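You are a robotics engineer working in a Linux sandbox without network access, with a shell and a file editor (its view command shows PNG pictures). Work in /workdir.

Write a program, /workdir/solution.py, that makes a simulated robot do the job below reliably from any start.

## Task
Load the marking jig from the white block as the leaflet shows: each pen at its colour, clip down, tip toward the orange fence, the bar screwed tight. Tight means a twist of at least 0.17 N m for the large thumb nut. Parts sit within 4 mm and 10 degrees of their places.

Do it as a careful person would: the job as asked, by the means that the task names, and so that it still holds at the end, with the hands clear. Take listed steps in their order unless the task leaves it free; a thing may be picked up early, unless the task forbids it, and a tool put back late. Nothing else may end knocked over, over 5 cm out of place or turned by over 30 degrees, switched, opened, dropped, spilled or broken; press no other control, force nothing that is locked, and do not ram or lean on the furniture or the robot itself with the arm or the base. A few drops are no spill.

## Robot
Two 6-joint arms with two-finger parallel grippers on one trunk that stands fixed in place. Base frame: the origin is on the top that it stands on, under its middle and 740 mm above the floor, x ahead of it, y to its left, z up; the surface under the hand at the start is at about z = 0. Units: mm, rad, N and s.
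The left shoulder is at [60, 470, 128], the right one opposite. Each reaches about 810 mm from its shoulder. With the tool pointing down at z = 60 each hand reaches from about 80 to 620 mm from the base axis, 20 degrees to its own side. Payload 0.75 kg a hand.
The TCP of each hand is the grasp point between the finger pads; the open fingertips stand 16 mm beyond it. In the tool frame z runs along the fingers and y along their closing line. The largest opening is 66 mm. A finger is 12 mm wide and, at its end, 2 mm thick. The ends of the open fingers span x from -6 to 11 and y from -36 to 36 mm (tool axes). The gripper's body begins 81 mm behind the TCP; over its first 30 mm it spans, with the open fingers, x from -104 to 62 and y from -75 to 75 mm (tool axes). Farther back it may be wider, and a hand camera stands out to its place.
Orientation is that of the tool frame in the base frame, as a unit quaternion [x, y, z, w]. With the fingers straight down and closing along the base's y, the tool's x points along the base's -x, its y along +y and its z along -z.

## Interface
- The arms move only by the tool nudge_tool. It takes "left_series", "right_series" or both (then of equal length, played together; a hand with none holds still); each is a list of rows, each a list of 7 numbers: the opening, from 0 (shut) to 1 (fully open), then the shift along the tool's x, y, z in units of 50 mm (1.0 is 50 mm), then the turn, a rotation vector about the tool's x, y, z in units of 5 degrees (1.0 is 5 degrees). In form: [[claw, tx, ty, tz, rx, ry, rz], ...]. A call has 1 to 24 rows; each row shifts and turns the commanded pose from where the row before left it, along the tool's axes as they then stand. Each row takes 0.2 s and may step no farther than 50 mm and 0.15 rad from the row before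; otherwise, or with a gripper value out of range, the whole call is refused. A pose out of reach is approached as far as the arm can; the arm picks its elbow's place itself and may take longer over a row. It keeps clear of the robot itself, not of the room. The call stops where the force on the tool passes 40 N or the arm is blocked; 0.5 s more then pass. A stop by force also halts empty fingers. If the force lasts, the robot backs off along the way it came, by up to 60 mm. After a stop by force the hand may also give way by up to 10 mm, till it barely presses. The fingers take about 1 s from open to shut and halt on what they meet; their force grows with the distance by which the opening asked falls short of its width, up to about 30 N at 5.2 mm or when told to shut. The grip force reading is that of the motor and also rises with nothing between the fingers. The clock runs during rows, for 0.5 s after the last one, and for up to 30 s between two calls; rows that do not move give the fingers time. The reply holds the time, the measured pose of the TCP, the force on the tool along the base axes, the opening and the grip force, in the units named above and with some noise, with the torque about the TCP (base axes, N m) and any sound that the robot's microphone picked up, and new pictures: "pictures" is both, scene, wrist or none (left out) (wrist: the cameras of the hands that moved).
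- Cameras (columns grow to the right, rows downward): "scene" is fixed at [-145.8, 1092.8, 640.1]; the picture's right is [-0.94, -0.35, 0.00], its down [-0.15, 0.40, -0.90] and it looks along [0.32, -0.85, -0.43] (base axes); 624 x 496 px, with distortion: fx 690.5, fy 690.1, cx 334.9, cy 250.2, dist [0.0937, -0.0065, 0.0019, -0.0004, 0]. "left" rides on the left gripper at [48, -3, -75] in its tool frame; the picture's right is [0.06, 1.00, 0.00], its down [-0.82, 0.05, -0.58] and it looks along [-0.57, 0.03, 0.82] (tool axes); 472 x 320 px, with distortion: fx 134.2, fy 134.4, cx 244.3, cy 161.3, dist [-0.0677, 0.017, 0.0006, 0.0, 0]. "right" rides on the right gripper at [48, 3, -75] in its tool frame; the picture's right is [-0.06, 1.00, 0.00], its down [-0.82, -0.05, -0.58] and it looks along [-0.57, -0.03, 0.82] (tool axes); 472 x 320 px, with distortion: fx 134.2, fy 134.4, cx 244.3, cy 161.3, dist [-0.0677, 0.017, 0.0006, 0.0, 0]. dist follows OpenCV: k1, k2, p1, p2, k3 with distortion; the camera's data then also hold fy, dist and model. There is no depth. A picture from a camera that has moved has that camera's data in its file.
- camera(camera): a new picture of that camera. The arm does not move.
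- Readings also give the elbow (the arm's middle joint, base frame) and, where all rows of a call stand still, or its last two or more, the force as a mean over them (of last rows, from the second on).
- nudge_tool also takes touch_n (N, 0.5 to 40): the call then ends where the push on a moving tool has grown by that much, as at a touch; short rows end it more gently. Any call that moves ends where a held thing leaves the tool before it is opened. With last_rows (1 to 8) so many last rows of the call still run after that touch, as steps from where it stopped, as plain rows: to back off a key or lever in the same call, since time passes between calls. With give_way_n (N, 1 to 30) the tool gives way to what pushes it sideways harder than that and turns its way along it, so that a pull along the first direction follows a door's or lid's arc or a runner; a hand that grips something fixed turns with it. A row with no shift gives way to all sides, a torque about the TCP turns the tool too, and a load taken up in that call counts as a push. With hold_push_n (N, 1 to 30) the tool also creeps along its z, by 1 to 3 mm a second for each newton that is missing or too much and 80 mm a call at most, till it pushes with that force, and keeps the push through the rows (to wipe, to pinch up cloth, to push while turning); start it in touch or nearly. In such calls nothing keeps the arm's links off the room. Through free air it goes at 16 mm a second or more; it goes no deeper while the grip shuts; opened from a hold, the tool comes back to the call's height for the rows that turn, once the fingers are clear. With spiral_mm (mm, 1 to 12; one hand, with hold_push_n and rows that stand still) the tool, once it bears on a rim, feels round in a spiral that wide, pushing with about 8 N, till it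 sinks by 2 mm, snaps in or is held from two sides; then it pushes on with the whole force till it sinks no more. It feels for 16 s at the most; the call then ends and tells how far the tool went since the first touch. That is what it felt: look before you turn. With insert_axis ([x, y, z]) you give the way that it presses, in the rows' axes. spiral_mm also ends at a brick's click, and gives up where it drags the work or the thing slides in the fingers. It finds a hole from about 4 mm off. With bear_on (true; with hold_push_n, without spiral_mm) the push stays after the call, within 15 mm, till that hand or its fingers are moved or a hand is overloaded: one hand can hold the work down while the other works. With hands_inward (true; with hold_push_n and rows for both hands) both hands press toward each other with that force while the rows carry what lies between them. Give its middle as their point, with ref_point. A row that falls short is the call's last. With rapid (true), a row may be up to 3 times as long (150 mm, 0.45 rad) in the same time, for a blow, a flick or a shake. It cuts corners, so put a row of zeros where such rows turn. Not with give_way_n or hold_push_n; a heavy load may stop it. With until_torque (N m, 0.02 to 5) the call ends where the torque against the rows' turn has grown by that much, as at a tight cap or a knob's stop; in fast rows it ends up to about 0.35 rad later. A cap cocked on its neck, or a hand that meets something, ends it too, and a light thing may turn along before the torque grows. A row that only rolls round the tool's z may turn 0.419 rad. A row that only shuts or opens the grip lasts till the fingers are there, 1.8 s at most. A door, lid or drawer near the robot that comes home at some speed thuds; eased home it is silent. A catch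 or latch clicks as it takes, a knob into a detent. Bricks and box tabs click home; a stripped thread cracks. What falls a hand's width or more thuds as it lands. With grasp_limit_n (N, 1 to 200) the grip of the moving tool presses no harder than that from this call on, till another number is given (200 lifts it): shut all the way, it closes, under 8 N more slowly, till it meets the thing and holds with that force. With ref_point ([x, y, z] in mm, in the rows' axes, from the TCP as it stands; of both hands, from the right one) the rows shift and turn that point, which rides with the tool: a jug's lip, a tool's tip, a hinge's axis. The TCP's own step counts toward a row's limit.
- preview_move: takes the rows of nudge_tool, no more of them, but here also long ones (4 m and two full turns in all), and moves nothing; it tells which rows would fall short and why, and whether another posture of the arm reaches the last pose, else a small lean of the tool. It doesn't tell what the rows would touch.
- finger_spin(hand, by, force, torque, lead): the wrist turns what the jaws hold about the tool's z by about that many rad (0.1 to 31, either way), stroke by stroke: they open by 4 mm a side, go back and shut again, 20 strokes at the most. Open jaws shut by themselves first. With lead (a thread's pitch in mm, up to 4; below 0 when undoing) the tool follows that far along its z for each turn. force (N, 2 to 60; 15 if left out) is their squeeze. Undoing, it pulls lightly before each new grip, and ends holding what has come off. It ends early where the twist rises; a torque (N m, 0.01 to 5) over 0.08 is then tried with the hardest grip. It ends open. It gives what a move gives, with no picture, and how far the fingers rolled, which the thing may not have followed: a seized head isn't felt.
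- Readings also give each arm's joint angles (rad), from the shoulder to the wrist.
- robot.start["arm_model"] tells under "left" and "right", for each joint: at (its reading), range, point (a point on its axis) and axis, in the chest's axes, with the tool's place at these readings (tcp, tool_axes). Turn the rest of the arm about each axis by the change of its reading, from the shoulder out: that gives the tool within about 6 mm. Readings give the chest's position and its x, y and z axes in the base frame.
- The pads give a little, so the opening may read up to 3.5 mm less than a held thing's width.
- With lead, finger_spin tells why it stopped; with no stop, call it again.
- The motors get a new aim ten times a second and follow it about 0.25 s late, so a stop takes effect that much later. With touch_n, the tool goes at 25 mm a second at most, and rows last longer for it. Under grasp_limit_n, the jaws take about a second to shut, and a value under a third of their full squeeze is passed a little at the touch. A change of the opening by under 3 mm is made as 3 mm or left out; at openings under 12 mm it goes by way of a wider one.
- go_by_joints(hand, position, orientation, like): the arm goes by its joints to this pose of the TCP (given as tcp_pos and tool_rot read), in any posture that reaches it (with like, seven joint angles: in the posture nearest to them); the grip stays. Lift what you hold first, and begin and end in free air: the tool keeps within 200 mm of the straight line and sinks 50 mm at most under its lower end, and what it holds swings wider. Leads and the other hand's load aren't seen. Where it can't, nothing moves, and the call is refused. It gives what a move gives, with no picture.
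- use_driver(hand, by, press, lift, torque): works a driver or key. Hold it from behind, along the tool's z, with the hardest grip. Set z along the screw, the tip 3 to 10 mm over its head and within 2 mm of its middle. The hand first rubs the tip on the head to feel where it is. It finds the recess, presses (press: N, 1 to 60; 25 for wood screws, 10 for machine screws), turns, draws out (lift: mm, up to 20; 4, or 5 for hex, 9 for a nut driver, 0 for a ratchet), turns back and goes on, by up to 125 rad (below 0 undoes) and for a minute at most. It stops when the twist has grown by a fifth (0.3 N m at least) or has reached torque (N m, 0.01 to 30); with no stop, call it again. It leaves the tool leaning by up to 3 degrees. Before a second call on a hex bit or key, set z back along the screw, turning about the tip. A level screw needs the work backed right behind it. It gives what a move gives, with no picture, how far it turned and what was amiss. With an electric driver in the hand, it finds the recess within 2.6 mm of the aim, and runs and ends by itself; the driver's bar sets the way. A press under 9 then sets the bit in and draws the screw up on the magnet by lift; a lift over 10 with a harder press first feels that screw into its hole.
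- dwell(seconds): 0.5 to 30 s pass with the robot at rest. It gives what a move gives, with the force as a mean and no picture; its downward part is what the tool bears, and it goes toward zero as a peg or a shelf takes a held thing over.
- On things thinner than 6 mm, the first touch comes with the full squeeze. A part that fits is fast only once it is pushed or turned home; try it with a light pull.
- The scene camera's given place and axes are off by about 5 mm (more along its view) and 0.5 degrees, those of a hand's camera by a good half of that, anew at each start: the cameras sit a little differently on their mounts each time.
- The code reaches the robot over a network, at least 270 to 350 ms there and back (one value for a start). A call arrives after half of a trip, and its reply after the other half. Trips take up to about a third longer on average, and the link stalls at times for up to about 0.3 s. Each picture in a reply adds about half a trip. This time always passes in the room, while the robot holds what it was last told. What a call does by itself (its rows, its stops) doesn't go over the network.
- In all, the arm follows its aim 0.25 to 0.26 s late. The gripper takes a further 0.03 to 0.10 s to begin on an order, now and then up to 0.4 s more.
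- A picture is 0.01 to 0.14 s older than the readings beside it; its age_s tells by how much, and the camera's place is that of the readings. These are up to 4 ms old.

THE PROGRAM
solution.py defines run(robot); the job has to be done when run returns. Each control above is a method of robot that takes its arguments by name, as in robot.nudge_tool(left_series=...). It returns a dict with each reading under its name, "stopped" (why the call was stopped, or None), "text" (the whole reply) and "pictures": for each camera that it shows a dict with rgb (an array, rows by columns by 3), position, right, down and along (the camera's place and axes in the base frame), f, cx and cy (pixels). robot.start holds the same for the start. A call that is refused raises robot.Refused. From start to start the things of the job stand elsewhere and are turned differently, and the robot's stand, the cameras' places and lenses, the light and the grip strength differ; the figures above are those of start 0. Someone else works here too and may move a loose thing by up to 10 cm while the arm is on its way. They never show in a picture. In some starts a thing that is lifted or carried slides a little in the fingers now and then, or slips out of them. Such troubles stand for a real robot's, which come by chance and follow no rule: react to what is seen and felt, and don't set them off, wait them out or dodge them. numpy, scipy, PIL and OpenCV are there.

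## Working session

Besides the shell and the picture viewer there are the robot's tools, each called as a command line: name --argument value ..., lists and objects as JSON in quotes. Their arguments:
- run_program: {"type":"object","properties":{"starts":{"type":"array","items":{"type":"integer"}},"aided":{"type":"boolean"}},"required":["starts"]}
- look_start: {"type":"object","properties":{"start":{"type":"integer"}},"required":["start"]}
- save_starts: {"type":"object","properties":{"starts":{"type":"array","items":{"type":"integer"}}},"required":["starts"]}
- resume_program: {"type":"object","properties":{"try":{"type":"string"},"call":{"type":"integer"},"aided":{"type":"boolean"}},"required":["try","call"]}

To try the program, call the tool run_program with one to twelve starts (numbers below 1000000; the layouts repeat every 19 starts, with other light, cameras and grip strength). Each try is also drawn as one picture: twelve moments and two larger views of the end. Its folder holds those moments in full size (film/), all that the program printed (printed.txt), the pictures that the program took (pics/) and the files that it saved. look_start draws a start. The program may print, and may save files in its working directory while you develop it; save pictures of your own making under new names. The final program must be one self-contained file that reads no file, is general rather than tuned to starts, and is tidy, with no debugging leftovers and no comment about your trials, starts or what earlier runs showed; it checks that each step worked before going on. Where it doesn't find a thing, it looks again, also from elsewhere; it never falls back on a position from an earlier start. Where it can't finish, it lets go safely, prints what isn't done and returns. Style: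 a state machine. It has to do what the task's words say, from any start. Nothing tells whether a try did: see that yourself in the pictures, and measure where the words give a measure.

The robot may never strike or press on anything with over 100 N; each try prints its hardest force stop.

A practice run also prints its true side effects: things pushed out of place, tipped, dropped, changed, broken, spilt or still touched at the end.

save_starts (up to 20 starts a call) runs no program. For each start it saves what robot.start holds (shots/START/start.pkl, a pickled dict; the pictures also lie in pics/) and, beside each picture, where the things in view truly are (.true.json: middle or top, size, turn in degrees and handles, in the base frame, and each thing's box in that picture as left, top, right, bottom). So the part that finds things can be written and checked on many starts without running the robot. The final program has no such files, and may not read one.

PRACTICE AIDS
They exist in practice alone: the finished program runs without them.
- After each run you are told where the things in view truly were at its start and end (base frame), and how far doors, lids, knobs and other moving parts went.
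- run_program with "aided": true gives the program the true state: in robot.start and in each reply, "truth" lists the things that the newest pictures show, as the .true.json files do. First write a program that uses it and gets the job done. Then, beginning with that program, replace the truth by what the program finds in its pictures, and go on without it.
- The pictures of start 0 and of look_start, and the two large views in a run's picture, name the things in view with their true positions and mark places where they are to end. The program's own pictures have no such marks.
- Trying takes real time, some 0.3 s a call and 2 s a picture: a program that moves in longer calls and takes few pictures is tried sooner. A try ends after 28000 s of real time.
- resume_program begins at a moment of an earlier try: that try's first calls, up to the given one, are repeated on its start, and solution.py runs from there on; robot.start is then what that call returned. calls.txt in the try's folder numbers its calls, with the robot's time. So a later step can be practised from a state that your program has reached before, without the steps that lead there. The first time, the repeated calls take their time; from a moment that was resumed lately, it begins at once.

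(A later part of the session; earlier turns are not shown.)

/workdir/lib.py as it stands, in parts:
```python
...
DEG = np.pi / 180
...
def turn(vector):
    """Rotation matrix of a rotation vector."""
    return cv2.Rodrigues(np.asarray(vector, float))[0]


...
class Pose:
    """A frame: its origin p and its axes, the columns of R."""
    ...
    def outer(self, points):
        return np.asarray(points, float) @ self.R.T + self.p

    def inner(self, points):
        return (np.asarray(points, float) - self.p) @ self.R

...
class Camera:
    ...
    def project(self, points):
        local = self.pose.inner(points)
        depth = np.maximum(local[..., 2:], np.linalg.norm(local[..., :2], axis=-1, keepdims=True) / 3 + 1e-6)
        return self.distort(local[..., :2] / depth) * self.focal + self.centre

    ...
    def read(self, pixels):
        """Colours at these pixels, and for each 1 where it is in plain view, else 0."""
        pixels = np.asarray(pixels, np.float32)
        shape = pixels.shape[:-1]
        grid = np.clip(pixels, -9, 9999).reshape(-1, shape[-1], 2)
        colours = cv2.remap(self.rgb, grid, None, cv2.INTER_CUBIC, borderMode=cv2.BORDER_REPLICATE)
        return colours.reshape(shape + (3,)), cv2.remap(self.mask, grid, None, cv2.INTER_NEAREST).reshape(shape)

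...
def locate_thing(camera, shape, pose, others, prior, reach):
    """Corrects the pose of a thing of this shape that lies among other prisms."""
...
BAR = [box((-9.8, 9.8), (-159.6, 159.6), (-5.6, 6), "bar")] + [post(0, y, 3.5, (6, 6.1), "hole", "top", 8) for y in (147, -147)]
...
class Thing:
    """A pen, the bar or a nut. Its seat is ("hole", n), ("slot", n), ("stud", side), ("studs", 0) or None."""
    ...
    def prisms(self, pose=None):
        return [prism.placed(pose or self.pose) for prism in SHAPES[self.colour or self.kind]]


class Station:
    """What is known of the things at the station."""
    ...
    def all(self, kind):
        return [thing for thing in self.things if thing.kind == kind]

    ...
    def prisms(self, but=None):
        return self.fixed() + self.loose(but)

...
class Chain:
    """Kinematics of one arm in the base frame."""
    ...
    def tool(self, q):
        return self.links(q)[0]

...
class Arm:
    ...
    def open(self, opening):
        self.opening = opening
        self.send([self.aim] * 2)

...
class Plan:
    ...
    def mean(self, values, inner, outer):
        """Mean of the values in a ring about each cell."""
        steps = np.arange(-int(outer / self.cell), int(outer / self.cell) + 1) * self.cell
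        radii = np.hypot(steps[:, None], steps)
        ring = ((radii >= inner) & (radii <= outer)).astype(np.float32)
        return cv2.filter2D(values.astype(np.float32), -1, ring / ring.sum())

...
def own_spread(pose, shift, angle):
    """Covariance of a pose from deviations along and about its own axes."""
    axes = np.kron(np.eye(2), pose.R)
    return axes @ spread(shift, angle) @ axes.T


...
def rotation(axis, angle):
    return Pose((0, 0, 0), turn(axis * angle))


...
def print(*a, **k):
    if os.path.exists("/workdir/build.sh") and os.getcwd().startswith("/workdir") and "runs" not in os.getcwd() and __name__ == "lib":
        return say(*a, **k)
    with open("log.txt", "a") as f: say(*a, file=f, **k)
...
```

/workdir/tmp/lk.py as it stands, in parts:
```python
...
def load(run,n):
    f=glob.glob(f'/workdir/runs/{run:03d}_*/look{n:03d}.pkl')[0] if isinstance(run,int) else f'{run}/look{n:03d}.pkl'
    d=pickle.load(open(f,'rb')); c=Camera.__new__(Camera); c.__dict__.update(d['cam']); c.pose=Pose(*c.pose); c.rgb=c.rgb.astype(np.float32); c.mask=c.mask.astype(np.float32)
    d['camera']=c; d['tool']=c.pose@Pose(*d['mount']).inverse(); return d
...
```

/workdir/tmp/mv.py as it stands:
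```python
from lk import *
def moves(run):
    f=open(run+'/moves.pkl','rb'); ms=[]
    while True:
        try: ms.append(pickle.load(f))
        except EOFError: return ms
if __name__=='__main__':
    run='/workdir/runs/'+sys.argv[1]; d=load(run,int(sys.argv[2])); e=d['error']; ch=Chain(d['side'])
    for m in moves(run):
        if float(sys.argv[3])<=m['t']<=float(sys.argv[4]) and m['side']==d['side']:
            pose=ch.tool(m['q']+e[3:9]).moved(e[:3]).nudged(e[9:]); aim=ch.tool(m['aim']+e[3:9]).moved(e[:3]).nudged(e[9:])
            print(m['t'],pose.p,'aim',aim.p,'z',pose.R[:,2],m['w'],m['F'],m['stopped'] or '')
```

```bash
cd /workdir/tmp && python3 - <<'E'
from mv import *
np.set_printoptions(precision=1,suppress=True,linewidth=200)
for run in sorted(glob.glob('/workdir/runs/02[0]*')+glob.glob('/workdir/runs/018*')):
    al=moves(run); stops=[m['t'] for m in al if m['stopped'] and m['side']=='right']
    if not stops: continue
    ms=[m for m in al if m['side']=='left' and not m['stopped']]
    ls=[m['t'] for m in al if m['stopped'] and m['side']=='left']
    end=min([t for t in ls if t>stops[0]]+[9999])
    def mid(sel):
        out=[]
        for j in range(6):
            v=[[1000*(m['aim'][j]-m['q'][j]) for a,m in zip(ms,ms[1:]) if sel(m['t']) and s*(m['q'][j]-a['q'][j])>0.004 and abs(m['q'][5]-a['q'][5])<.3] for s in (1,-1)]
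            out.append((np.median(v[0])+np.median(v[1]))/2 if v[0] and v[1] else np.nan)
        return np.array(out)
    print(run[-8:],'before',mid(lambda t:stops[0]-500<t<stops[0]),'after',mid(lambda t:stops[0]<t<end))
E
```

```text
_start36 before [ -2.6 -23.2  -8.   -2.7   0.8   0.8] after [ -5.4 -30.4  -6.1  -3.7  -0.9  -6.4]
_start41 before [  2.3 -25.  -14.   -1.8  10.2  -0.1] after [  nan -27.7  -9.1  -3.1   6.    9.8]
_start47 before [  0.6 -31.5   8.9  -2.6  -4.1   5.3] after [  5.8 -33.6   4.   -0.8  -0.3   4.3]
_start57 before [ -0.3 -14.   -9.8  -1.3   0.5  -0.7] after [  0.  -26.9  -4.5  -0.6  -0.2  -3.6]
_start58 before [ -3.1 -26.3 -14.2   1.7   7.    0.2] after [ -2.1 -32.5 -12.3   4.   12.    3.5]
_start61 before [ -4.1 -19.5  -3.4  -0.9  -2.7   0.3] after [ -3.4 -19.8   2.5   2.2  -5.5  -3.7]
_start62 before [  0.  -23.6  -1.4  -3.1   0.7   3.4] after [  nan -24.3   7.4  -3.8  -8.7   0.9]
_start65 before [ -6.8 -23.5   0.9   2.   -6.   -2.3] after [ -4.6 -26.1  11.4   3.9 -14.   -6.5]
_start71 before [ -1.2 -16.7 -14.    2.4   3.4   1.9] after [  nan -32.8  -6.7   1.    1.3  11.7]
_start72 before [ -1.7 -23.6  -5.9   1.2   1.8  -1.2] after [  7.8  -3.  -31.3   0.6  13.    9.4]
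_start73 before [  1.7 -25.2  -3.4  -1.4   2.5   4.4] after [  nan -36.9  11.8  -3.9  -5.4   5.2]
```

```bash
cd /workdir/tmp && python3 - <<'E'
from mv import *
np.set_printoptions(precision=0,suppress=True,linewidth=200)
for run in sorted(glob.glob('/workdir/runs/02[0]*')+glob.glob('/workdir/runs/018*')):
    al=moves(run)
    ms=[m for m in al if m['side']=='left' and not m['stopped']]
    def mid(sel):
        out=[]
        for j in range(6):
            v=[[1000*(m['aim'][j]-m['q'][j]) for a,m in zip(ms,ms[1:]) if sel(m['t']) and s*(m['q'][j]-a['q'][j])>0.004 and abs(m['q'][5]-a['q'][5])<.3] for s in (1,-1)]
            out.append((np.median(v[0])+np.median(v[1]))/2 if v[0] and v[1] else np.nan)
        return np.array(out)
    print(run[-3:],*[mid(lambda t:a<t<a+200) for a in (60,280,500)])
E
```

```text
t36 [ -0. -22.  -5.  -1.   1.   2.] [ -2. -22.  -5.  -2.   3.   1.] [ -2. -22.  -8.  -3.   1.   2.]
t41 [ -0. -24.  -3.   1.   3.  -2.] [ -1. -25.  -9.   1.   7.  -3.] [  3. -27. -13.  -1.  10.   3.]
t47 [ -0. -20.  -4.  -1.   2.   2.] [  0. -25.   2.  -2.  -2.   4.] [ -1. -32.  10.  -2.  -5.   4.]
t57 [ -0. -17.  -4.  -2.  -0.  -1.] [  1. -14.  -5.  -1.  -1.   0.] [  0. -19.  -7.  -1.  -1.  -0.]
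t58 [ -3. -17.  -6.  -1.   0.  -1.] [ -0. -22.  -5.   1.   1.   2.] [ -4. -30.  -5.   0.   2.   0.]
t59 [  2. -11.  -5.  -2.   0.   3.] [  2. -10.  -6.  nan   2.  -3.] [  1. -19.   0.  -4.   1.   0.]
t61 [  2. -16.  -5.  -1.   1.   3.] [  1. -18.  -4.   1.   2.   2.] [ -4. -19.  -2.   1.  -4.  -0.]
t62 [ -0. -16.  -3.  -2.   1.   0.] [ -1. -17.  -5.  -0.   0.   0.] [  0. -24.  -1.  -4.   1.   4.]
t63 [ -1. -22.  -4.  -4.  -0.  -1.] [ -3. -22.  -4.   0.   2.  -3.] [ -1. -25.  -3.  -1.  -0.   0.]
t65 [ -1. -17.  -2.  -0.   2.   4.] [ -3. -17.  -5.   3.   2.   2.] [ -6. -24.   1.   1.  -3.   1.]
t67 [  1. -17.  -2.  -2.  -3.   1.] [  2. -16.  -7.  -1.  -1.  -1.] [  2. -17.  -7.  -1.  -2.  -2.]
t69 [  1. -18.  -3.  -1.  -1.   2.] [  6. -19.  -1.   3.  -1.   3.] [  5. -26.  -4.   2.   1.   3.]
t71 [  0. -17.  -7.  -0.   1.   2.] [  1. -18.  -6.   1.  -1.   3.] [ -2. -17. -19.   2.   7.  -0.]
t72 [ -1. -20.  -3.  -0.  -2.  -1.] [ -4. -22.  -1.   1.   0.  -3.] [ -1. -26.  -7.   1.   2.  -0.]
t73 [ -1. -21.  -4.  -1.   1.   1.] [  2. -24.  -5.  -1.   2.   2.] [  1. -24.  -5.  -1.   2.   1.]
```

```bash
cd /workdir/tmp && cat > f9.py <<'E'
from mv import *
np.set_printoptions(precision=0,suppress=True,linewidth=220)
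for side,tmax in (('right',9999),('left',300)):
  ch=Chain(side); print(side,'J2/reach: up travel, up settle, down travel, down settle | J4: - travel, - settle, + travel, + settle | J6')
  for run in sorted(glob.glob('/workdir/runs/02[0]*')+glob.glob('/workdir/runs/018*')):
    al=moves(run); stop=min([m['t'] for m in al if m['stopped']]+[tmax])
    ms=[m for m in al if m['side']==side and m['t']<stop]
    out=[]
    for j in (1,2,4):
        for s in (-1,1):
            for short in (False,True):
                v=[]
                for a,m in zip(ms,ms[1:]):
                    if s*(m['q'][j]-a['q'][j])>0.003 and (m['t']-a['t']<1.45)==short and m['dir'][j]==s and abs(m['w']-a['w'])<1 and abs(m['q'][5]-a['q'][5])<.3 and not m['load']:
                        reach=np.hypot(*(ch.tool(m['q']).outer((0,0,-100))-ch.shoulder)[:2])/1000
                        v.append(1000*(m['aim'][j]-m['q'][j])/(reach if j==1 else 1))
                out.append(f'{np.median(v):4.0f}({np.std(v):2.0f})' if v else '   -    ')
        out.append('|')
    print(run[-3:],*out)
E
python3 f9.py
```

```text
right J2/reach: up travel, up settle, down travel, down settle | J4: - travel, - settle, + travel, + settle | J6
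t36  -97( 2)  -89( 2)   -2( 7)   -4( 2) |  -14( 5)  -11( 3)    0( 3)   -1( 3) |   -7( 5)   -1( 2)    3( 5)    3( 2) |
t41  -95( 7)  -91( 5)  -11( 4)   -8( 4) |  -20( 0)  -12( 2)    3( 4)   -1( 3) |   -4( 4)   -1( 4)    3( 4)    0( 1) |
t47  -93(12)  -92( 3)  -17(29)   -4( 6) |  -12( 7)  -11( 2)    4( 3)    2( 1) |   -5( 2)   -2( 3)    2( 4)    0( 2) |
t57  -93(27)  -92( 2)  -10( 5)   -4( 5) |  -17( 6)  -13( 3)    2( 3)   -3( 2) |   -6( 4)   -0( 3)    2( 4)    4( 3) |
t58  -89(25)  -90( 5)   -8( 9)   -2( 7) |  -13( 2)  -10( 2)   -1( 4)   -5( 4) |   -2( 4)    1( 3)    4( 4)    2( 2) |
t59  -86(27)    -      -17(13)    -     |   -7( 9)    -       -4( 7)    -     |   -6( 4)    -        7( 5)    -     |
t61  -90(11)  -88( 3)   -2(10)   -9( 5) |  -20(12)  -15( 6)    2( 3)   -5( 5) |   -4( 7)    3( 3)   11( 0)    2( 4) |
t62  -89( 2)  -87( 4)   -1(10)    4( 4) |  -16( 9)  -14( 4)    4( 0)   -6( 3) |   -9( 2)    1( 3)    9( 2)    4( 5) |
t63  -89(35)    -      -10(10)    -     |  -21(13)    -        1( 5)    -     |    7( 8)    -        3( 3)    -     |
t65  -89(17)  -92(10)   -9(11)   -8( 5) |  -17( 2)  -15( 5)    2( 5)    1( 4) |   -2( 3)    3( 2)    3( 1)    5( 4) |
t67 -108( 0)    -      -14( 0)    -     |   -9( 5)    -       12( 0)    -     |    9( 0)    -       -1( 0)    -     |
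t69 -105( 8)    -       53(22)  -11( 0) |  -11( 4)  -12( 0)    8( 8)   -1( 0) |  -35(12)   -3( 0)    0( 4)    -     |
t71  -93( 3) -105( 8)  -10( 8)  -29( 0) |  -13( 1)   -6( 0)    2( 4)    -     |   -5( 2)    -        5( 3)   -6( 0) |
t72  -86( 0)    -      -24(15)    -     |   16( 0)    -       -3( 1)    -     |   -1( 0)    -       -7(11)    -     |
t73  -85( 2)  -96( 5)  -16(15)   -8( 2) |   -6( 5)   -8( 2)   -1( 3)    1( 4) |   -5( 2)   -0( 5)    3( 3)   -1( 2) |
left J2/reach: up travel, up settle, down travel, down settle | J4: - travel, - settle, + travel, + settle | J6
t36 -108( 8)    -      -10( 7)    -     |  -13( 3)   -9( 0)    2( 3)    5( 0) |   -3( 4)    -        5( 2)    7( 0) |
t41 -107(11) -119( 1)  -13( 8)    -     |  -15( 6)    -        3( 4)    -     |   -1( 3)    -        5( 3)    6( 0) |
t47  -93(10)  -94( 4)  -13( 7)    -     |  -11( 5)    -        4( 5)    -     |   -2( 4)    -        3( 3)    -     |
t57 -100(11)  -98( 3)  -10(20)    -     |  -13( 5)    -        4( 3)    4( 3) |   -3( 3)    -        2( 4)    6( 0) |
t58  -94( 6)    -        1( 9)    -     |  -14( 6)    -        2( 4)    -     |   -5( 4)    -        0( 6)    -     |
t59  -93( 9)    -       -2(12)    -     |  -12( 2)    -        1( 4)    -     |   -4( 2)    -        5( 2)    -     |
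t61 -102(10)    -       -7( 7)    -     |  -14( 4)    -        6( 3)    -     |   -4( 5)    -        4( 4)    -     |
t62 -104(10) -112( 0)   -5(17)   17( 0) |   -8( 4)    -        1( 3)   -0( 4) |   -2( 4)    -        5( 4)    -     |
t63 -105( 7) -111( 0)   -8( 9)    -     |  -11( 4)    -        3( 4)   12( 0) |   -2( 4)   -4( 0)    2( 3)    -     |
t65 -103( 8)    -        5(15)  -17( 0) |  -14( 6)    -        4( 4)    7( 0) |   -3( 3)    8( 0)    6( 3)    2( 0) |
t67  -93( 6)    -       -5(11)   -3( 0) |  -10( 6)    -        5( 3)    -     |   -5( 4)    -       -0( 5)    -     |
t69  -97( 8)    -      -11(10)  -41( 0) |  -12( 4)   -9( 0)    4( 3)    -     |   -6( 5)    4( 0)    3( 5)    -     |
t71  -94( 9)    -      -10( 5)    -     |  -15( 5)    -        3( 4)    -     |   -7( 5)    -        4( 4)    -     |
t72 -103( 9) -108( 0)   -0( 9)    -     |  -11( 4)    -        2( 4)    8( 0) |   -4( 2)    -        1( 4)    -     |
t73 -103( 8)    -      -10(13)    -     |  -11( 6)    -        4( 5)    -     |   -4( 4)    -        3( 5)    -     |
```

```bash
cd /workdir/tmp && cat > b9.py <<'E'
from lk import *
import re
def bar_shift(camera, pose, span):
    way = np.sign(pose.inner(camera.pose.p)[1]) if WAY is None else WAY
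    across, along = np.meshgrid(np.arange(-7.5, 7.6, 0.5), np.arange(-22, 19, 0.5))
    radii = np.hypot(across, along)
    body, hole, beyond = (radii > 5) & (along < 11), radii < 2.8, along > 14.5
    best = 0.0, None
    for shift in np.arange(-span, span + 0.1, 0.5):
        points = pose.outer(np.stack([across, way * (147 + along) + shift, 0 * along + 6], -1))
        colours, visible = camera.read(camera.project(points))
        own = np.median(colours[body], 0)
        other = np.minimum(np.abs(colours - own).max(-1) / (0.4 * own.mean()), 1)
        score = other[hole].mean() + other[beyond].mean() - 3 * other[body].mean()
        if visible.all() and score > best[0]:
            best = score, shift
    return best
rows=[]
for run in sorted(glob.glob('/workdir/runs/01[5-9]*')+glob.glob('/workdir/runs/02*')):
    L=open(run+'/log.txt').read().split('\n'); state=None
    for i,l in enumerate(L):
        if l.startswith('=='): state=l.split()[1]
        if l.startswith('look') and state in ('lift_bar','lay_bar') and i+1<len(L):
            n=int(l.split()[1]); nxt=L[i+1]
            if not (nxt.startswith('   watch') or nxt.startswith('   bar [')): continue
            d=load(run,n); t=[t for t in d['truth'] if 'bar' in t['name']]
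            if not t: continue
            t=t[0]; c=d['camera']
            if state=='lay_bar':
                if d['held']: continue
                p=np.array(re.findall(r'-?\d+\.?\d*',nxt.split('at')[-1]),float); pose=Pose((p[0],t['centre'][1],p[2])); WAYS=[None]
            else:
                pose=Pose(t['centre']-0.5*Z,turn(Z*(t['yaw']+90)*DEG)); WAYS=[1,-1]
            out=[]
            for WAY in WAYS:
                t0=time.time(); s,sh=bar_shift(c,pose,40); out.append((round(float(s),2),sh and float(sh)))
            print(run[-11:],n,state,d['side'],t['tilt'],out, round(time.time()-t0,2))
E
python3 b9.py | awk '{print}' | sort -k3,3 -s | cut -c1-100 | head -150 | paste - - | column -t -s$'\t'
```

```text
bash: column: command not found
```

```bash
cd /workdir/tmp && python3 b9.py | sort -k3,3 -s | sed 's/_start/ /; s/lay_bar/W/; s/lift_bar/L/; s/right/r/; s/left/l/' | cut -c1-100 | paste - - 
```

```text
015 40 86 W r 1 [(1.25, 1.5)] 0.09	015 40 91 W r 0 [(0.96, -0.5)] 0.19
015 40 96 W r 1 [(1.18, -1.0)] 0.19	015 40 101 W r 0 [(1.33, 1.0)] 0.19
015 40 112 W r 0 [(1.13, -0.5)] 0.19	015 40 117 W r 1 [(1.35, -1.5)] 0.19
015 40 122 W r 1 [(1.3, -1.5)] 0.19	015 40 127 W r 1 [(1.27, np.float64(0.0))] 0.19
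015 40 132 W r 0 [(1.31, 1.5)] 0.19	016 42 97 W l 0 [(1.51, -1.0)] 0.18
016 43 85 W l 1 [(1.43, -0.5)] 0.18	016 44 85 W l 1 [(1.32, 1.0)] 0.19
016 45 85 W l 1 [(1.47, np.float64(0.0))] 0.19	016 46 87 W l 0 [(1.17, 0.5)] 0.18
016 46 89 W l 3 [(1.3, 1.0)] 0.19	016 46 95 W l 0 [(1.27, -0.5)] 0.19
016 47 86 W l 1 [(1.59, -0.5)] 0.19	018 36 89 W l 0 [(1.39, -1.0)] 0.19
018 41 89 W l 1 [(1.42, np.float64(0.0))] 0.19	018 47 91 W l 1 [(1.48, 0.5)] 0.19
020 57 103 W l 0 [(1.38, np.float64(0.0))] 0.2	020 58 106 W l 1 [(1.43, -1.5)] 0.19
020 61 89 W l 0 [(1.4, -0.5)] 0.19	020 62 90 W l 1 [(1.19, -0.5)] 0.19
020 62 92 W l 10 [(1.07, 37.5)] 0.19	020 62 94 W l 6 [(1.24, -0.5)] 0.19
020 62 96 W l 2 [(1.38, -1.0)] 0.19	020 65 91 W l 1 [(1.09, -1.0)] 0.18
020 65 93 W l 6 [(0.89, 2.5)] 0.19	020 65 95 W l 6 [(1.09, 0.5)] 0.19
020 65 97 W l 6 [(1.13, np.float64(0.0))] 0.19	020 65 99 W l 5 [(1.08, np.float64(0.0))] 0.19
020 65 101 W l 6 [(1.15, np.float64(0.0))] 0.19	020 65 106 W l 0 [(1.18, 1.0)] 0.19
020 65 108 W l 5 [(1.12, -0.5)] 0.19	020 65 110 W l 4 [(1.15, -1.0)] 0.19
020 69 93 W l 0 [(1.51, -1.0)] 0.19	020 71 91 W l 0 [(1.34, -1.5)] 0.19
020 72 90 W l 3 [(1.1, 3.0)] 0.2	020 72 92 W l 7 [(1.13, 1.0)] 0.2
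020 72 94 W l 6 [(1.23, 2.5)] 0.19	020 72 96 W l 6 [(1.32, 1.0)] 0.19
020 72 98 W l 6 [(0.44, 0.5)] 0.19	020 72 103 W l 0 [(1.06, 0.5)] 0.18
020 72 105 W l 2 [(1.28, -0.5)] 0.18	020 73 91 W l 1 [(1.24, 1.5)] 0.18
015 40 82 L l 0 [(1.61, np.float64(0.0)), (0.0, None)] 0.14	015 40 83 L l 0 [(0.26, -16.0), (0.0, None)] 0.1
015 40 87 L l 0 [(1.57, 0.5), (0.0, None)] 0.2	015 40 88 L l 0 [(0.24, -16.0), (0.0, None)] 0.2
015 40 92 L l 0 [(1.63, 1.0), (0.0, None)] 0.2	015 40 93 L l 0 [(0.26, -16.5), (0.0, None)] 0.2
015 40 97 L l 0 [(1.6, np.float64(0.0)), (0.0, None)] 0.2	015 40 98 L l 0 [(0.28, -16.5), (0.0, None)] 0.2
015 40 102 L l 0 [(1.58, 1.0), (0.0, None)] 0.2	015 40 103 L l 0 [(0.19, -16.5), (0.0, None)] 0.2
015 40 108 L l 0 [(1.67, np.float64(0.0)), (0.0, None)] 0.2	015 40 109 L l 0 [(0.28, -17.0), (0.0, None)] 0.2
015 40 113 L l 0 [(1.61, -0.5), (0.0, None)] 0.19	015 40 114 L l 0 [(0.24, -16.5), (0.0, None)] 0.2
015 40 118 L l 0 [(1.61, np.float64(0.0)), (0.0, None)] 0.2	015 40 119 L l 0 [(0.26, -17.0), (0.0, None)] 0.2
015 40 123 L l 0 [(1.6, np.float64(0.0)), (0.0, None)] 0.2	015 40 124 L l 0 [(0.27, -17.5), (0.0, None)] 0.2
015 40 128 L l 0 [(1.62, -0.5), (0.0, None)] 0.19	015 40 129 L l 0 [(0.31, -17.0), (0.0, None)] 0.2
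016 42 93 L r 5 [(1.11, 9.5), (1.02, 6.0)] 0.18	016 42 94 L r 5 [(0.09, -39.0), (1.44, 13.0)] 0.18
016 43 81 L l 1 [(1.68, -1.5), (1.45, -1.5)] 0.18	016 43 82 L r 1 [(0.0, None), (0.32, 13.5)] 0.18
016 44 81 L l 0 [(1.45, -3.0), (0.0, None)] 0.19	016 44 82 L r 0 [(0.0, None), (1.7, 1.0)] 0.18
016 45 81 L r 0 [(1.67, np.float64(0.0)), (1.63, 0.5)] 0.18	016 45 82 L r 0 [(0.0, None), (0.37, 16.0)] 0.18
016 46 83 L l 3 [(0.0, None), (1.59, 5.0)] 0.18	016 46 84 L r 3 [(1.67, 10.0), (0.0, None)] 0.2
016 46 91 L l 0 [(1.48, -0.5), (1.55, np.float64(0.0))] 0.19	016 46 92 L r 0 [(1.54, -1.5), (0.0, None)] 0.2
016 47 82 L l 0 [(1.5, np.float64(0.0)), (0.0, None)] 0.2	016 47 83 L r 0 [(0.0, None), (1.63, 1.0)] 0.19
018 36 85 L l 0 [(1.33, 0.5), (0.0, None)] 0.2	018 36 86 L r 0 [(0.0, None), (0.0, None)] 0.19
018 41 85 L l 0 [(1.39, 1.0), (0.0, None)] 0.19	018 41 86 L r 0 [(0.0, None), (1.71, 1.0)] 0.19
018 47 87 L l 0 [(1.51, np.float64(0.0)), (0.0, None)] 0.2	018 47 88 L r 0 [(0.0, None), (1.64, 1.0)] 0.19
020 57 99 L l 0 [(1.61, -0.5), (0.0, None)] 0.2	020 57 100 L r 0 [(0.0, None), (0.98, 4.0)] 0.19
020 58 102 L l 0 [(1.27, 0.5), (0.0, None)] 0.2	020 58 103 L r 0 [(0.0, None), (1.73, 1.0)] 0.19
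020 61 85 L r 5 [(1.08, 9.5), (0.56, 6.0)] 0.19	020 61 86 L r 5 [(0.07, -36.5), (1.39, 13.5)] 0.19
020 62 86 L l 1 [(1.6, -1.5), (1.3, -2.0)] 0.18	020 62 87 L r 1 [(0.0, None), (1.22, -2.5)] 0.19
020 65 87 L l 3 [(0.0, None), (1.46, 5.5)] 0.18	020 65 88 L r 3 [(0.48, -23.5), (0.33, 24.0)] 0.19
020 65 102 L l 0 [(1.53, -1.0), (1.51, -0.5)] 0.18	020 65 103 L r 0 [(0.37, -16.5), (0.0, None)] 0.19
020 67 85 L r 0 [(1.36, -0.5), (0.0, None)] 0.19	020 67 86 L r 0 [(1.55, -0.5), (0.0, None)] 0.2
020 67 87 L r 0 [(1.51, -0.5), (0.0, None)] 0.2	020 67 88 L r 0 [(1.55, -0.5), (0.0, None)] 0.2
020 67 89 L r 0 [(1.5, -0.5), (0.0, None)] 0.21	020 67 90 L r 0 [(1.56, -0.5), (0.0, None)] 0.2
020 67 91 L r 0 [(1.31, -0.5), (0.0, None)] 0.19	020 67 92 L r 0 [(1.56, -0.5), (0.0, None)] 0.2
020 67 93 L r 0 [(1.41, -0.5), (0.0, None)] 0.2	020 67 94 L r 0 [(1.53, -0.5), (0.0, None)] 0.2
020 69 89 L r 0 [(0.0, None), (1.32, 0.5)] 0.19	020 69 90 L r 0 [(0.0, None), (0.31, 16.5)] 0.18
020 71 87 L l 0 [(1.33, 0.5), (0.0, None)] 0.2	020 71 88 L r 0 [(0.0, None), (0.14, 20.0)] 0.2
020 72 86 L l 0 [(1.31, 1.0), (0.0, None)] 0.2	020 72 87 L r 0 [(0.89, -1.0), (0.0, None)] 0.19
020 72 99 L l 0 [(1.34, 1.0), (0.0, None)] 0.19	020 72 100 L r 0 [(0.0, None), (0.0, None)] 0.18
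020 73 87 L r 3 [(1.76, 6.0), (1.66, 4.5)] 0.18	020 73 88 L r 3 [(0.0, None), (0.91, 12.0)] 0.18
```

```bash
cd /workdir && for r in 020_start62 020_start65 016_start46 020_start61 020_start73; do echo "#### $r"; sed -n '/== lay_bar/,/== lift_nut/p' runs/$r/log.txt | sed -e 's/ n=[0-9]* good=[0-9.]*//; s/  */ /g' | awk '/settle/{last=$0; n++; next} {if(last){print n, last; last=""; n=0} print}' | head -24 | cut -c1-150; done
```

```text
#### 020_start62
== lay_bar t 758.1 calls 313 cpu 101 
look 88 right t=760 tool [-0.3 -0.7 -0.1] [-0. 0.1 0.1] HELD bar [ 1.14 -0.28 -4.01] tilt 2 yaw -90.0
look 89 right t=763 tool [-0.7 0.2 -1.2] [-0.1 -0. 0.2] HELD bar [ 1.03 -0.92 -2.46] tilt 1 yaw -90.0
 watch right [-0.59 0. 0.29 -0.12 -0.01 0.36] 56 0.59 at [345.65 -1.49 66.56]
look 90 left t=766 tool [-0.2 -0.6 0.5] [ 0. -0.3 0. ] 
 watch left [ 0.41 0.75 0.9 0.46 0.06 -0.14] 69 0.45 at [346.06 -0.75 67.45]
2  settle [-0.6 0.5 1.3] -> [-0.4 0.4 -1.5] [-0.1 0.2 0.1]
 bar height 9.3 [-1.7, -6.4, 13.9]
look 91 right t=778 tool [ 0.4 -0.1 1. ] [ 0.1 0. -0.1] HELD bar [ 1.85 0.2 -4.46] tilt 10 yaw -91.0
 watch right [ 0.36 -0. 0.08 -0.24 0.02 -0.41] 47 0.43 at [344.52 2.53 65.16]
look 92 left t=766 tool [ 0.9 -1.6 0.2] [-0.1 -0.3 -0. ] 
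 watch left [ 0.02 -4.28 0.31 -1.32 0.07 -0.07] 72 0.33 at [344.54 -1.75 65.48]
6  settle [-1.2 1.3 0.6] -> [-1.4 1.1 -0.1] [ 0.2 0.1 -0.1]
 bar height 9.6 [-3.9, -18.3, 16.9]
look 93 right t=796 tool [ 0.2 -0.1 0.4] [-0. 0.1 -0.1] HELD bar [ 4.67 -0.16 -2.8 ] tilt 6 yaw -91.0
 watch right [-0.05 0. 0.11 -0.44 -0.01 -0.53] 45 0.49 at [345.31 -0.63 71.66]
look 94 left t=766 tool [ 0.6 -1.2 -0.6] [ 0.1 -0.2 -0.1] 
 watch left [-0.18 1.66 0.31 -1.73 0.01 0.03] 69 0.52 at [345.13 1.04 71.97]
6  settle [0.9 0.5 2.3] -> [-1.9 0.7 -0.6] [ 0.1 0.4 -0.5]
 bar height 23.1 [-1.3, -4.4, 21.5]
look 95 right t=812 tool [-0. 0. -0.4] [0.1 0. 0. ] HELD bar [ 3.18 -0.14 -2.66] tilt 2 yaw -90.0
 watch right [-0.53 0. 0.37 -0.04 -0.01 0.03] 46 0.48 at [346.65 -0.14 72.13]
look 96 left t=766 tool [ 0.3 -0.6 -0.8] [ 0.1 -0.1 -0.1] 
 watch left [ 0.15 1.02 0.8 -0.92 0.1 0.27] 55 0.51 at [346.8 0.88 72.92]
#### 020_start65
== lay_bar t 822.0 calls 341 cpu 95 
look 89 right t=824 tool [-0.1 -0.5 -0.2] [-0.1 0.1 -0. ] HELD bar [-21.87 -0.74 -15.86] tilt 1 yaw 90.0
look 90 right t=828 tool [-0.7 -0.1 -1.2] [-0.1 0.1 0.1] HELD bar [-21.88 -1.28 -14.83] tilt 1 yaw 90.0
 watch right [-0.36 0.01 0.37 -0.56 -0. 0.1 ] 50 0.58 at [345.19 -1.78 65.98]
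look 91 left t=831 tool [ 0. -0.8 0.1] [ 0.1 -0.3 0. ] 
 watch left [-0.12 -2.53 0.51 0.64 0.02 0.06] 63 0.48 at [345.07 -4.31 66.49]
6  settle [3.2 3. 2.7] -> [0.9 1.5 3.1] [ 0.3 0.3 -0.4]
 bar height 7.9 [-0.6, -1.4, 10.8]
look 92 right t=849 tool [0.5 0.3 1.4] [ 0.2 -0. -0.1] HELD bar [-17.12 0.49 -16.84] tilt 6 yaw 89.0
 watch right [ 0.04 0. 0.16 -0.7 0. -1.12] 48 0.48 at [348.14 -0.46 73.23]
look 93 left t=831 tool [ 0.9 -2. 0. ] [-0.2 -0.3 -0.1] 
 watch left [-0.1 -4.33 0.68 -0.84 0.12 0.25] 50 0.38 at [348.04 -4.79 73.91]
6  settle [ 0.8 -0.2 -2.8] -> [ 0.4 -0.3 -0.7] [-0.2 0.1 -0.1]
 bar height 8.8 [-2.9, -6.6, 17.1]
look 94 right t=867 tool [0.2 0.1 0.1] [ 0. 0.1 -0.1] HELD bar [-13.7 0.06 -13.68] tilt 6 yaw 90.0
 watch right [ 0.03 -0. -0.02 -0.58 -0. -0.3 ] 47 0.47 at [346.85 -1.09 72.55]
look 95 left t=831 tool [ 0.3 -1. -0.8] [ 0.1 -0.1 -0.1] 
 watch left [-0.16 -4.18 0.47 -0.94 0.08 0.32] 62 0.53 at [346.68 -5.27 73.02]
3  settle [ 0.2 -0.4 4.3] -> [-0.6 0.3 -0.6] [-0.2 -0.1 0.1]
 bar height 10.5 [-3.1, -10.7, 19.3]
look 96 right t=880 tool [ 0. -0. 0.] [ 0.1 -0.1 0.1] HELD bar [ -9.98 0.45 -12.05] tilt 6 yaw 90.0
 watch right [ 0.05 -0. -0.15 -0.71 -0.01 -0.12] 45 0.49 at [347.54 -0.04 72.28]
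look 97 left t=831 tool [ 0.2 -0.6 -0.8] [ 0.1 -0. -0. ] 
 watch left [ 0.09 -5.42 0.74 -1.08 0.11 0.35] 62 0.53 at [347.63 -5.46 73.02]
#### 016_start46
== lay_bar t 795.4 calls 354 cpu 94 
look 85 right t=798 tool [-0.1 -0.7 0. ] [-0.1 0.3 -0. ] HELD bar [-0.56 -1.1 1.1 ] tilt 1 yaw 90.0
look 86 right t=801 tool [-0.2 0.1 -0.8] [-0. 0.2 -0.2] HELD bar [-0.16 -0.4 1.97] tilt 0 yaw 90.0
 watch right [-0.08 0. -0.45 1.14 -0.03 -0.17] 58 0.72 at [346.12 -1.71 68.64]
look 87 left t=804 tool [ 0.7 -0.4 0.2] [-0.2 -0.3 0. ] 
 watch left [-0.24 0.04 -0.35 -0.08 -0. 0.1 ] 67 0.52 at [345.88 -1.68 68.29]
6  settle [-1.6 0.8 -1. ] -> [-3.3 -0.3 1.8] [0.1 0.1 0. ]
 bar height 25.2 [1.4, -2.1, 25.2]
look 88 right t=820 tool [0.3 0. 0.7] [-0. -0.1 0.1] HELD bar [ 0.36 -0.35 -1.23] tilt 3 yaw 90.0
 watch right [ 0.27 0. 0.04 -0.67 0.03 0.49] 47 0.77 at [347.84 -0.71 70.4 ]
look 89 left t=804 tool [ 1. -1.6 -0.2] [-0.2 -0.2 -0. ] 
 watch left [-0.36 0.36 -0.35 -0.36 0.05 0.23] 64 0.55 at [347.47 -0.36 70.06]
6  settle [1. 0.5 2. ] -> [-0.4 -0.8 0.1] [ 0.2 0.1 -0.1]
 bar height 12.5 [-2.0, -6.5, 19.8]
look 90 right t=837 tool [-0. -0. 0.2] [-0.1 0.1 0. ] HELD bar [ 0.36 -0.26 -1.23] tilt 7 yaw 90.0
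 watch right [ 0.01 0.01 0.29 -1.29 -0.03 -0.75] 52 0.21 at [345.22 1.23 69.18]
lay_bar: the bar does not lie in the fingers as it should
== recover t 837.3 calls 381 cpu 99 
== put_bar_aside t 837.3 calls 381 cpu 99 
== lift_bar t 852.2 calls 387 cpu 100 
look 91 left t=860 tool [ 1.4 1.5 -0.9] [-0.1 0.3 0. ] 
 bar [462.43 -1.25 20.96] 178 0.97
 bar plan right (np.float64(1.0), 0, 0.5235987755982988, 0.0) 36
look 92 right t=870 tool [-0.1 -0.5 -0.8] [ 0.1 0.1 -0. ] 
#### 020_start61
== lay_bar t 775.3 calls 316 cpu 100 
look 87 right t=778 tool [-0.5 -0.8 -0.3] [-0.2 -0. 0. ] HELD bar [-1.93 -0.98 1.03] tilt 1 yaw -90.0
look 88 right t=780 tool [-0.1 0.1 -0.3] [ 0.1 0.1 -0. ] HELD bar [-1.26 -0.88 1.16] tilt 0 yaw -90.0
 watch right [ 0.06 0. -0.39 0.95 -0.02 -0.11] 59 0.66 at [345.89 -1.41 68.04]
look 89 left t=784 tool [ 0.6 -1.4 0.3] [-0.2 -0.4 0. ] 
 watch left [-0.38 -0.81 -0.63 -0.29 -0.03 0.18] 65 0.54 at [345.51 -2.22 67.41]
6  settle [0.9 0.7 4.2] -> [-1.2 0.6 -0.2] [ 0.1 0.3 -0.1]
 bar height 0.3 [-0.3, 1.7, 6.5]
look 90 right t=803 tool [-0.4 -0. 0.4] [-0.1 0. 0.1] 
 bar seat [-0.43 -0.34 0.71 0.28 -0.09 -0.01] 82 0.6
== lift_nut t 803.0 calls 333 cpu 102 
#### 020_start73
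== lay_bar t 809.5 calls 337 cpu 98 
look 89 right t=812 tool [-0.4 -0.5 0. ] [-0.1 0. 0. ] HELD bar [-0.04 -0.96 -0.45] tilt 1 yaw -90.0
look 90 right t=815 tool [-0.4 0. -1.4] [-0.2 0.1 -0. ] HELD bar [-0.6 -0.68 1.11] tilt 1 yaw -90.0
 watch right [-0.15 -0. -0.12 0.55 -0.01 -0.16] 50 0.72 at [346.14 -2.04 69.91]
look 91 left t=818 tool [ 0.4 -0.5 0.1] [ 0. -0.1 0. ] 
 watch left [-0.31 0.38 -0.34 -0.1 -0.04 0.15] 66 0.52 at [345.83 -1.66 69.57]
3  settle [0.4 0.9 0.5] -> [ 0.3 -0. 0.5] [-0.2 -0. -0.1]
 bar height -0.4 [0.8, 0.6, 2.3]
look 92 right t=833 tool [0.5 0.2 1.5] [ 0. -0.1 0.1] 
 bar seat [ 0.46 0.04 0.51 0.54 0.06 -0.05] 84 0.74
== lift_nut t 832.6 calls 351 cpu 101 
```

```bash
cd /workdir/tmp && cat > b10.py <<'E'
from lk import *
import re
from multiprocessing import Pool
def bar_shift(camera, pose, span):
    way = np.sign(pose.inner(camera.pose.p)[1])
    across, along = np.meshgrid(np.arange(-7.5, 7.6, 0.5), np.arange(-22, 19, 0.5))
    radii = np.hypot(across, along)
    body, hole, beyond = (radii > 5) & (along < 11), radii < 2.8, along > 14.5
    best = 0.8, None
    for shift in np.arange(-span, span + 0.1, 0.5):
        points = pose.outer(np.stack([across, way * (147 + along) + shift, 0 * along + 6], -1))
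        colours, visible = camera.read(camera.project(points))
        own = np.median(colours[body], 0)
        other = np.minimum(np.abs(colours - own).max(-1) / (0.4 * own.mean()), 1)
        score = other[hole].mean() + other[beyond].mean() - 3 * other[body].mean()
        if visible.all() and score > best[0]:
            best = score, shift
    return best[1]
def station(d):
    S=Station(); S.strip=d['strip']; S.things=[Thing(k,Pose(p,R),c,s) for k,p,R,c,s in d['things']]; return S
def one(a):
    run,n=a; d=load(run,n); w=load(run,n+1); others=station(d).prisms()
    t=[t for t in d['truth'] if 'bar' in t['name']][0]; pose0=d['tool']@Pose(*d['held'][1:3]); out=[]
    # holder
    fits=[]
    for pitch in (0,-3,3,-6,6,-9,9):
        start=pose0@rotation(X,pitch*DEG)
        pose,m=locate_thing(d['camera'],BAR,start,others,own_spread(start,(0.6,0.3,1.0),(1.2,0.5,0.6)),12)
        fits.append((m.good-0.004*abs(pitch),pose,m))
    _,pose,m=max(fits,key=lambda f:f[0]); sl=lambda p:round(np.degrees(np.arcsin(p.R[2,1]*np.sign(p.R[1,1]))),1)
    s=bar_shift(w['camera'],pose,30); p1=pose
    if s is not None: pose=pose@Pose(s*Y)
    pose,m2=locate_thing(w['camera'],BAR,pose,others,4*m.cov+own_spread(pose,(0.1,1.5,0.2),(0.2,0.1,0.02)),8)
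    return f"{run[-11:]} {n} truth tilt {t['tilt']} yaw {t['yaw']} | was {sl(pose0)} {[round(float(f[0]),2) for f in fits]} -> {sl(p1)} shift {s} -> {sl(pose)} {m2.good:.2f} err {pose.p-t['centre']}"
jobs=[]
for run in sorted(glob.glob('/workdir/runs/01[6-9]*')+glob.glob('/workdir/runs/02*')):
    L=open(run+'/log.txt').read().split('\n')
    for i,l in enumerate(L[:-3]):
        if l.startswith('look') and 'HELD' in l and L[i+1].startswith('   watch') and L[i+2].startswith('look'): jobs.append((run,int(l.split()[1])))
if __name__=='__main__':
    with Pool(2) as p: print(*p.map(one,jobs),sep='\n')
E
python3 b10.py
```

```text
016_start42 96 truth tilt 0 yaw -90.0 | was -0.7 [0.67, 0.58, 0.63, 0.49, 0.69, 0.34, 0.64] -> 1.2 shift 0.5 -> 0.6 0.51 err [ 0.34 -0.02  0.21]
016_start43 84 truth tilt 1 yaw -90.0 | was -1.1 [0.56, 0.56, 0.61, 0.41, 0.64, 0.33, 0.46] -> 1.3 shift -1.0 -> 1.8 0.46 err [-0.05 -0.18 -2.2 ]
016_start44 84 truth tilt 1 yaw -90.0 | was -0.3 [0.74, 0.72, 0.69, 0.63, 0.58, 0.3, 0.58] -> 0.7 shift -0.5 -> 0.2 0.42 err [ 0.28  0.07 -0.3 ]
016_start45 84 truth tilt 1 yaw -90.0 | was -0.7 [0.66, 0.65, 0.67, 0.54, 0.63, 0.3, 0.4] -> 0.4 shift 0.5 -> 0.0 0.52 err [-0.11  0.29 -0.87]
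016_start46 86 truth tilt 0 yaw 90.0 | was -0.5 [0.73, 0.73, 0.69, 0.68, 0.62, 0.43, 0.57] -> 0.7 shift 0.0 -> 0.7 0.49 err [-0.17 -0.65 -0.17]
016_start46 88 truth tilt 3 yaw 90.0 | was -0.2 [0.78, 0.75, 0.74, 0.73, 0.72, 0.68, 0.44] -> -1.1 shift 1.0 -> -1.6 0.55 err [ 0.64  0.49 -1.36]
016_start46 94 truth tilt 0 yaw 90.0 | was -0.5 [0.72, 0.72, 0.73, 0.68, 0.7, 0.48, 0.65] -> 1.0 shift -0.5 -> 1.0 0.43 err [-0.01  0.22 -0.77]
016_start47 85 truth tilt 1 yaw -90.0 | was -0.5 [0.64, 0.64, 0.65, 0.61, 0.63, 0.32, 0.54] -> 0.6 shift -0.5 -> 0.4 0.43 err [ 0.25 -0.01  0.57]
018_start36 88 truth tilt 0 yaw -90.0 | was -0.4 [0.51, 0.51, 0.51, 0.35, 0.33, 0.3, 0.26] -> -2.2 shift -1.5 -> -1.1 0.53 err [-0.11  0.3  -0.23]
018_start41 88 truth tilt 1 yaw -90.0 | was -0.4 [0.66, 0.69, 0.61, 0.68, 0.63, 0.43, 0.61] -> 0.3 shift -0.5 -> 0.2 0.50 err [ 0.54 -0.08 -0.25]
018_start47 90 truth tilt 1 yaw -90.0 | was -0.3 [0.72, 0.64, 0.69, 0.58, 0.72, 0.41, 0.61] -> -0.1 shift -1.0 -> 0.2 0.53 err [ 0.17 -0.56  0.06]
020_start57 102 truth tilt 0 yaw -90.0 | was -0.5 [0.65, 0.62, 0.63, 0.54, 0.62, 0.32, 0.43] -> 0.2 shift 0.0 -> 0.4 0.48 err [ 0.45  0.09 -0.63]
020_start58 105 truth tilt 1 yaw -90.0 | was -0.8 [0.6, 0.55, 0.63, 0.49, 0.68, 0.41, 0.42] -> 0.6 shift -1.0 -> 0.5 0.43 err [ 0.27 -0.23 -0.36]
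020_start61 88 truth tilt 0 yaw -90.0 | was -0.2 [0.7, 0.65, 0.62, 0.66, 0.62, 0.42, 0.59] -> 0.8 shift -0.5 -> 0.4 0.49 err [ 0.45 -0.21 -0.32]
020_start62 89 truth tilt 1 yaw -90.0 | was -0.5 [0.56, 0.55, 0.58, 0.45, 0.58, 0.33, 0.45] -> 0.4 shift -0.5 -> 1.0 0.45 err [ 0.07  0.64 -1.06]
020_start62 91 truth tilt 10 yaw -91.0 | was -0.1 [0.43, 0.29, 0.38, 0.51, 0.34, 0.51, 0.3] -> -9.0 shift -2.0 -> -8.9 0.52 err [ 0.35 -0.65 -1.12]
020_start62 93 truth tilt 6 yaw -91.0 | was -0.3 [0.54, 0.58, 0.26, 0.53, 0.18, 0.51, 0.33] -> -5.2 shift 3.5 -> -5.4 0.57 err [-0.04  0.   -1.72]
020_start62 95 truth tilt 2 yaw -90.0 | was 0.0 [0.67, 0.58, 0.48, 0.43, 0.36, 0.37, 0.35] -> -1.4 shift 0.5 -> -1.5 0.59 err [ 0.07 -0.34 -1.42]
020_start65 90 truth tilt 1 yaw 90.0 | was -0.9 [0.66, 0.55, 0.69, 0.52, 0.62, 0.38, 0.32] -> -0.3 shift -27.0 -> 0.5 0.44 err [ 0.21  0.07 -0.95]
020_start65 92 truth tilt 6 yaw 89.0 | was 0.0 [0.55, 0.69, 0.46, 0.58, 0.4, 0.67, 0.46] -> -5.0 shift -22.5 -> -3.9 0.32 err [0.3  1.66 0.34]
020_start65 94 truth tilt 6 yaw 90.0 | was 0.1 [0.58, 0.65, 0.43, 0.71, 0.38, 0.66, 0.4] -> -5.9 shift -19.5 -> -5.0 0.48 err [ 0.08 -0.63 -0.59]
020_start65 96 truth tilt 6 yaw 90.0 | was 0.3 [0.6, 0.62, 0.4, 0.65, 0.33, 0.7, 0.36] -> -5.8 shift -15.5 -> -5.3 0.48 err [-0.06  0.46 -0.99]
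020_start65 98 truth tilt 6 yaw 90.0 | was 0.1 [0.78, 0.69, 0.48, 0.76, 0.43, 0.44, 0.31] -> -2.8 shift -14.0 -> -3.1 0.44 err [-0.32  1.17 -2.57]
020_start65 100 truth tilt 6 yaw 91.0 | was -0.6 [0.67, 0.73, 0.68, 0.44, 0.22, 0.44, 0.35] -> -3.6 shift -13.5 -> -3.3 0.21 err [-0.52  0.03 -4.95]
020_start65 105 truth tilt 0 yaw 89.0 | was -0.7 [0.54, 0.53, 0.54, 0.52, 0.32, 0.39, 0.26] -> -2.3 shift 2.0 -> -0.6 0.53 err [-0.13  0.71 -2.19]
020_start65 107 truth tilt 5 yaw 89.0 | was 0.3 [0.61, 0.52, 0.67, 0.37, 0.66, 0.37, 0.65] -> 2.8 shift -1.0 -> 6.9 0.63 err [0.65 0.07 0.63]
020_start65 109 truth tilt 4 yaw 90.0 | was 0.0 [0.77, 0.59, 0.78, 0.39, 0.68, 0.36, 0.66] -> 3.0 shift -3.0 -> 6.3 0.62 err [-0.08  0.68  0.82]
020_start69 92 truth tilt 0 yaw -90.0 | was -0.4 [0.57, 0.59, 0.63, 0.44, 0.64, 0.38, 0.25] -> 1.6 shift -0.5 -> 0.5 0.47 err [ 0.15 -0.35 -0.13]
020_start71 90 truth tilt 0 yaw -90.0 | was -0.9 [0.6, 0.52, 0.57, 0.38, 0.54, 0.35, 0.31] -> -0.4 shift 1.0 -> 0.5 0.53 err [-0.36 -0.38 -1.87]
020_start72 89 truth tilt 3 yaw -90.0 | was -0.2 [0.69, 0.6, 0.5, 0.45, 0.36, 0.42, 0.32] -> -1.5 shift -23.0 -> -2.1 0.63 err [ 0.09  0.94 -0.85]
020_start72 91 truth tilt 6 yaw -90.0 | was -0.3 [0.48, 0.62, 0.42, 0.54, 0.33, 0.43, 0.39] -> -5.0 shift -20.0 -> -3.7 0.33 err [ 0.49 -2.09 -0.22]
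020_start72 93 truth tilt 6 yaw -89.0 | was -0.2 [0.48, 0.6, 0.4, 0.59, 0.33, 0.6, 0.33] -> -6.5 shift -16.0 -> -6.2 0.53 err [ 0.28 -2.52 -0.09]
020_start72 95 truth tilt 6 yaw -89.0 | was -0.2 [0.58, 0.58, 0.54, 0.61, 0.35, 0.43, 0.3] -> -5.5 shift -14.5 -> -5.7 0.48 err [ 0.3  1.2 -0.7]
020_start72 97 truth tilt 6 yaw -88.0 | was -1.4 [0.62, 0.59, 0.52, 0.4, 0.35, 0.39, 0.29] -> -4.0 shift -11.0 -> -5.4 0.37 err [-0.04  0.14 -0.51]
020_start72 102 truth tilt 0 yaw -90.0 | was -0.1 [0.56, 0.42, 0.54, 0.31, 0.53, 0.3, 0.41] -> 0.6 shift 0.5 -> 2.0 0.44 err [-0.1  -0.17  0.8 ]
020_start72 104 truth tilt 2 yaw -90.0 | was 0.5 [0.71, 0.61, 0.58, 0.56, 0.45, 0.37, 0.37] -> -0.9 shift 1.0 -> -1.3 0.53 err [ 0.67 -0.28  0.7 ]
020_start73 90 truth tilt 1 yaw -90.0 | was -0.7 [0.73, 0.68, 0.72, 0.61, 0.69, 0.35, 0.52] -> 0.1 shift 1.5 -> -0.2 0.52 err [-0.17  0.4  -1.06]
```

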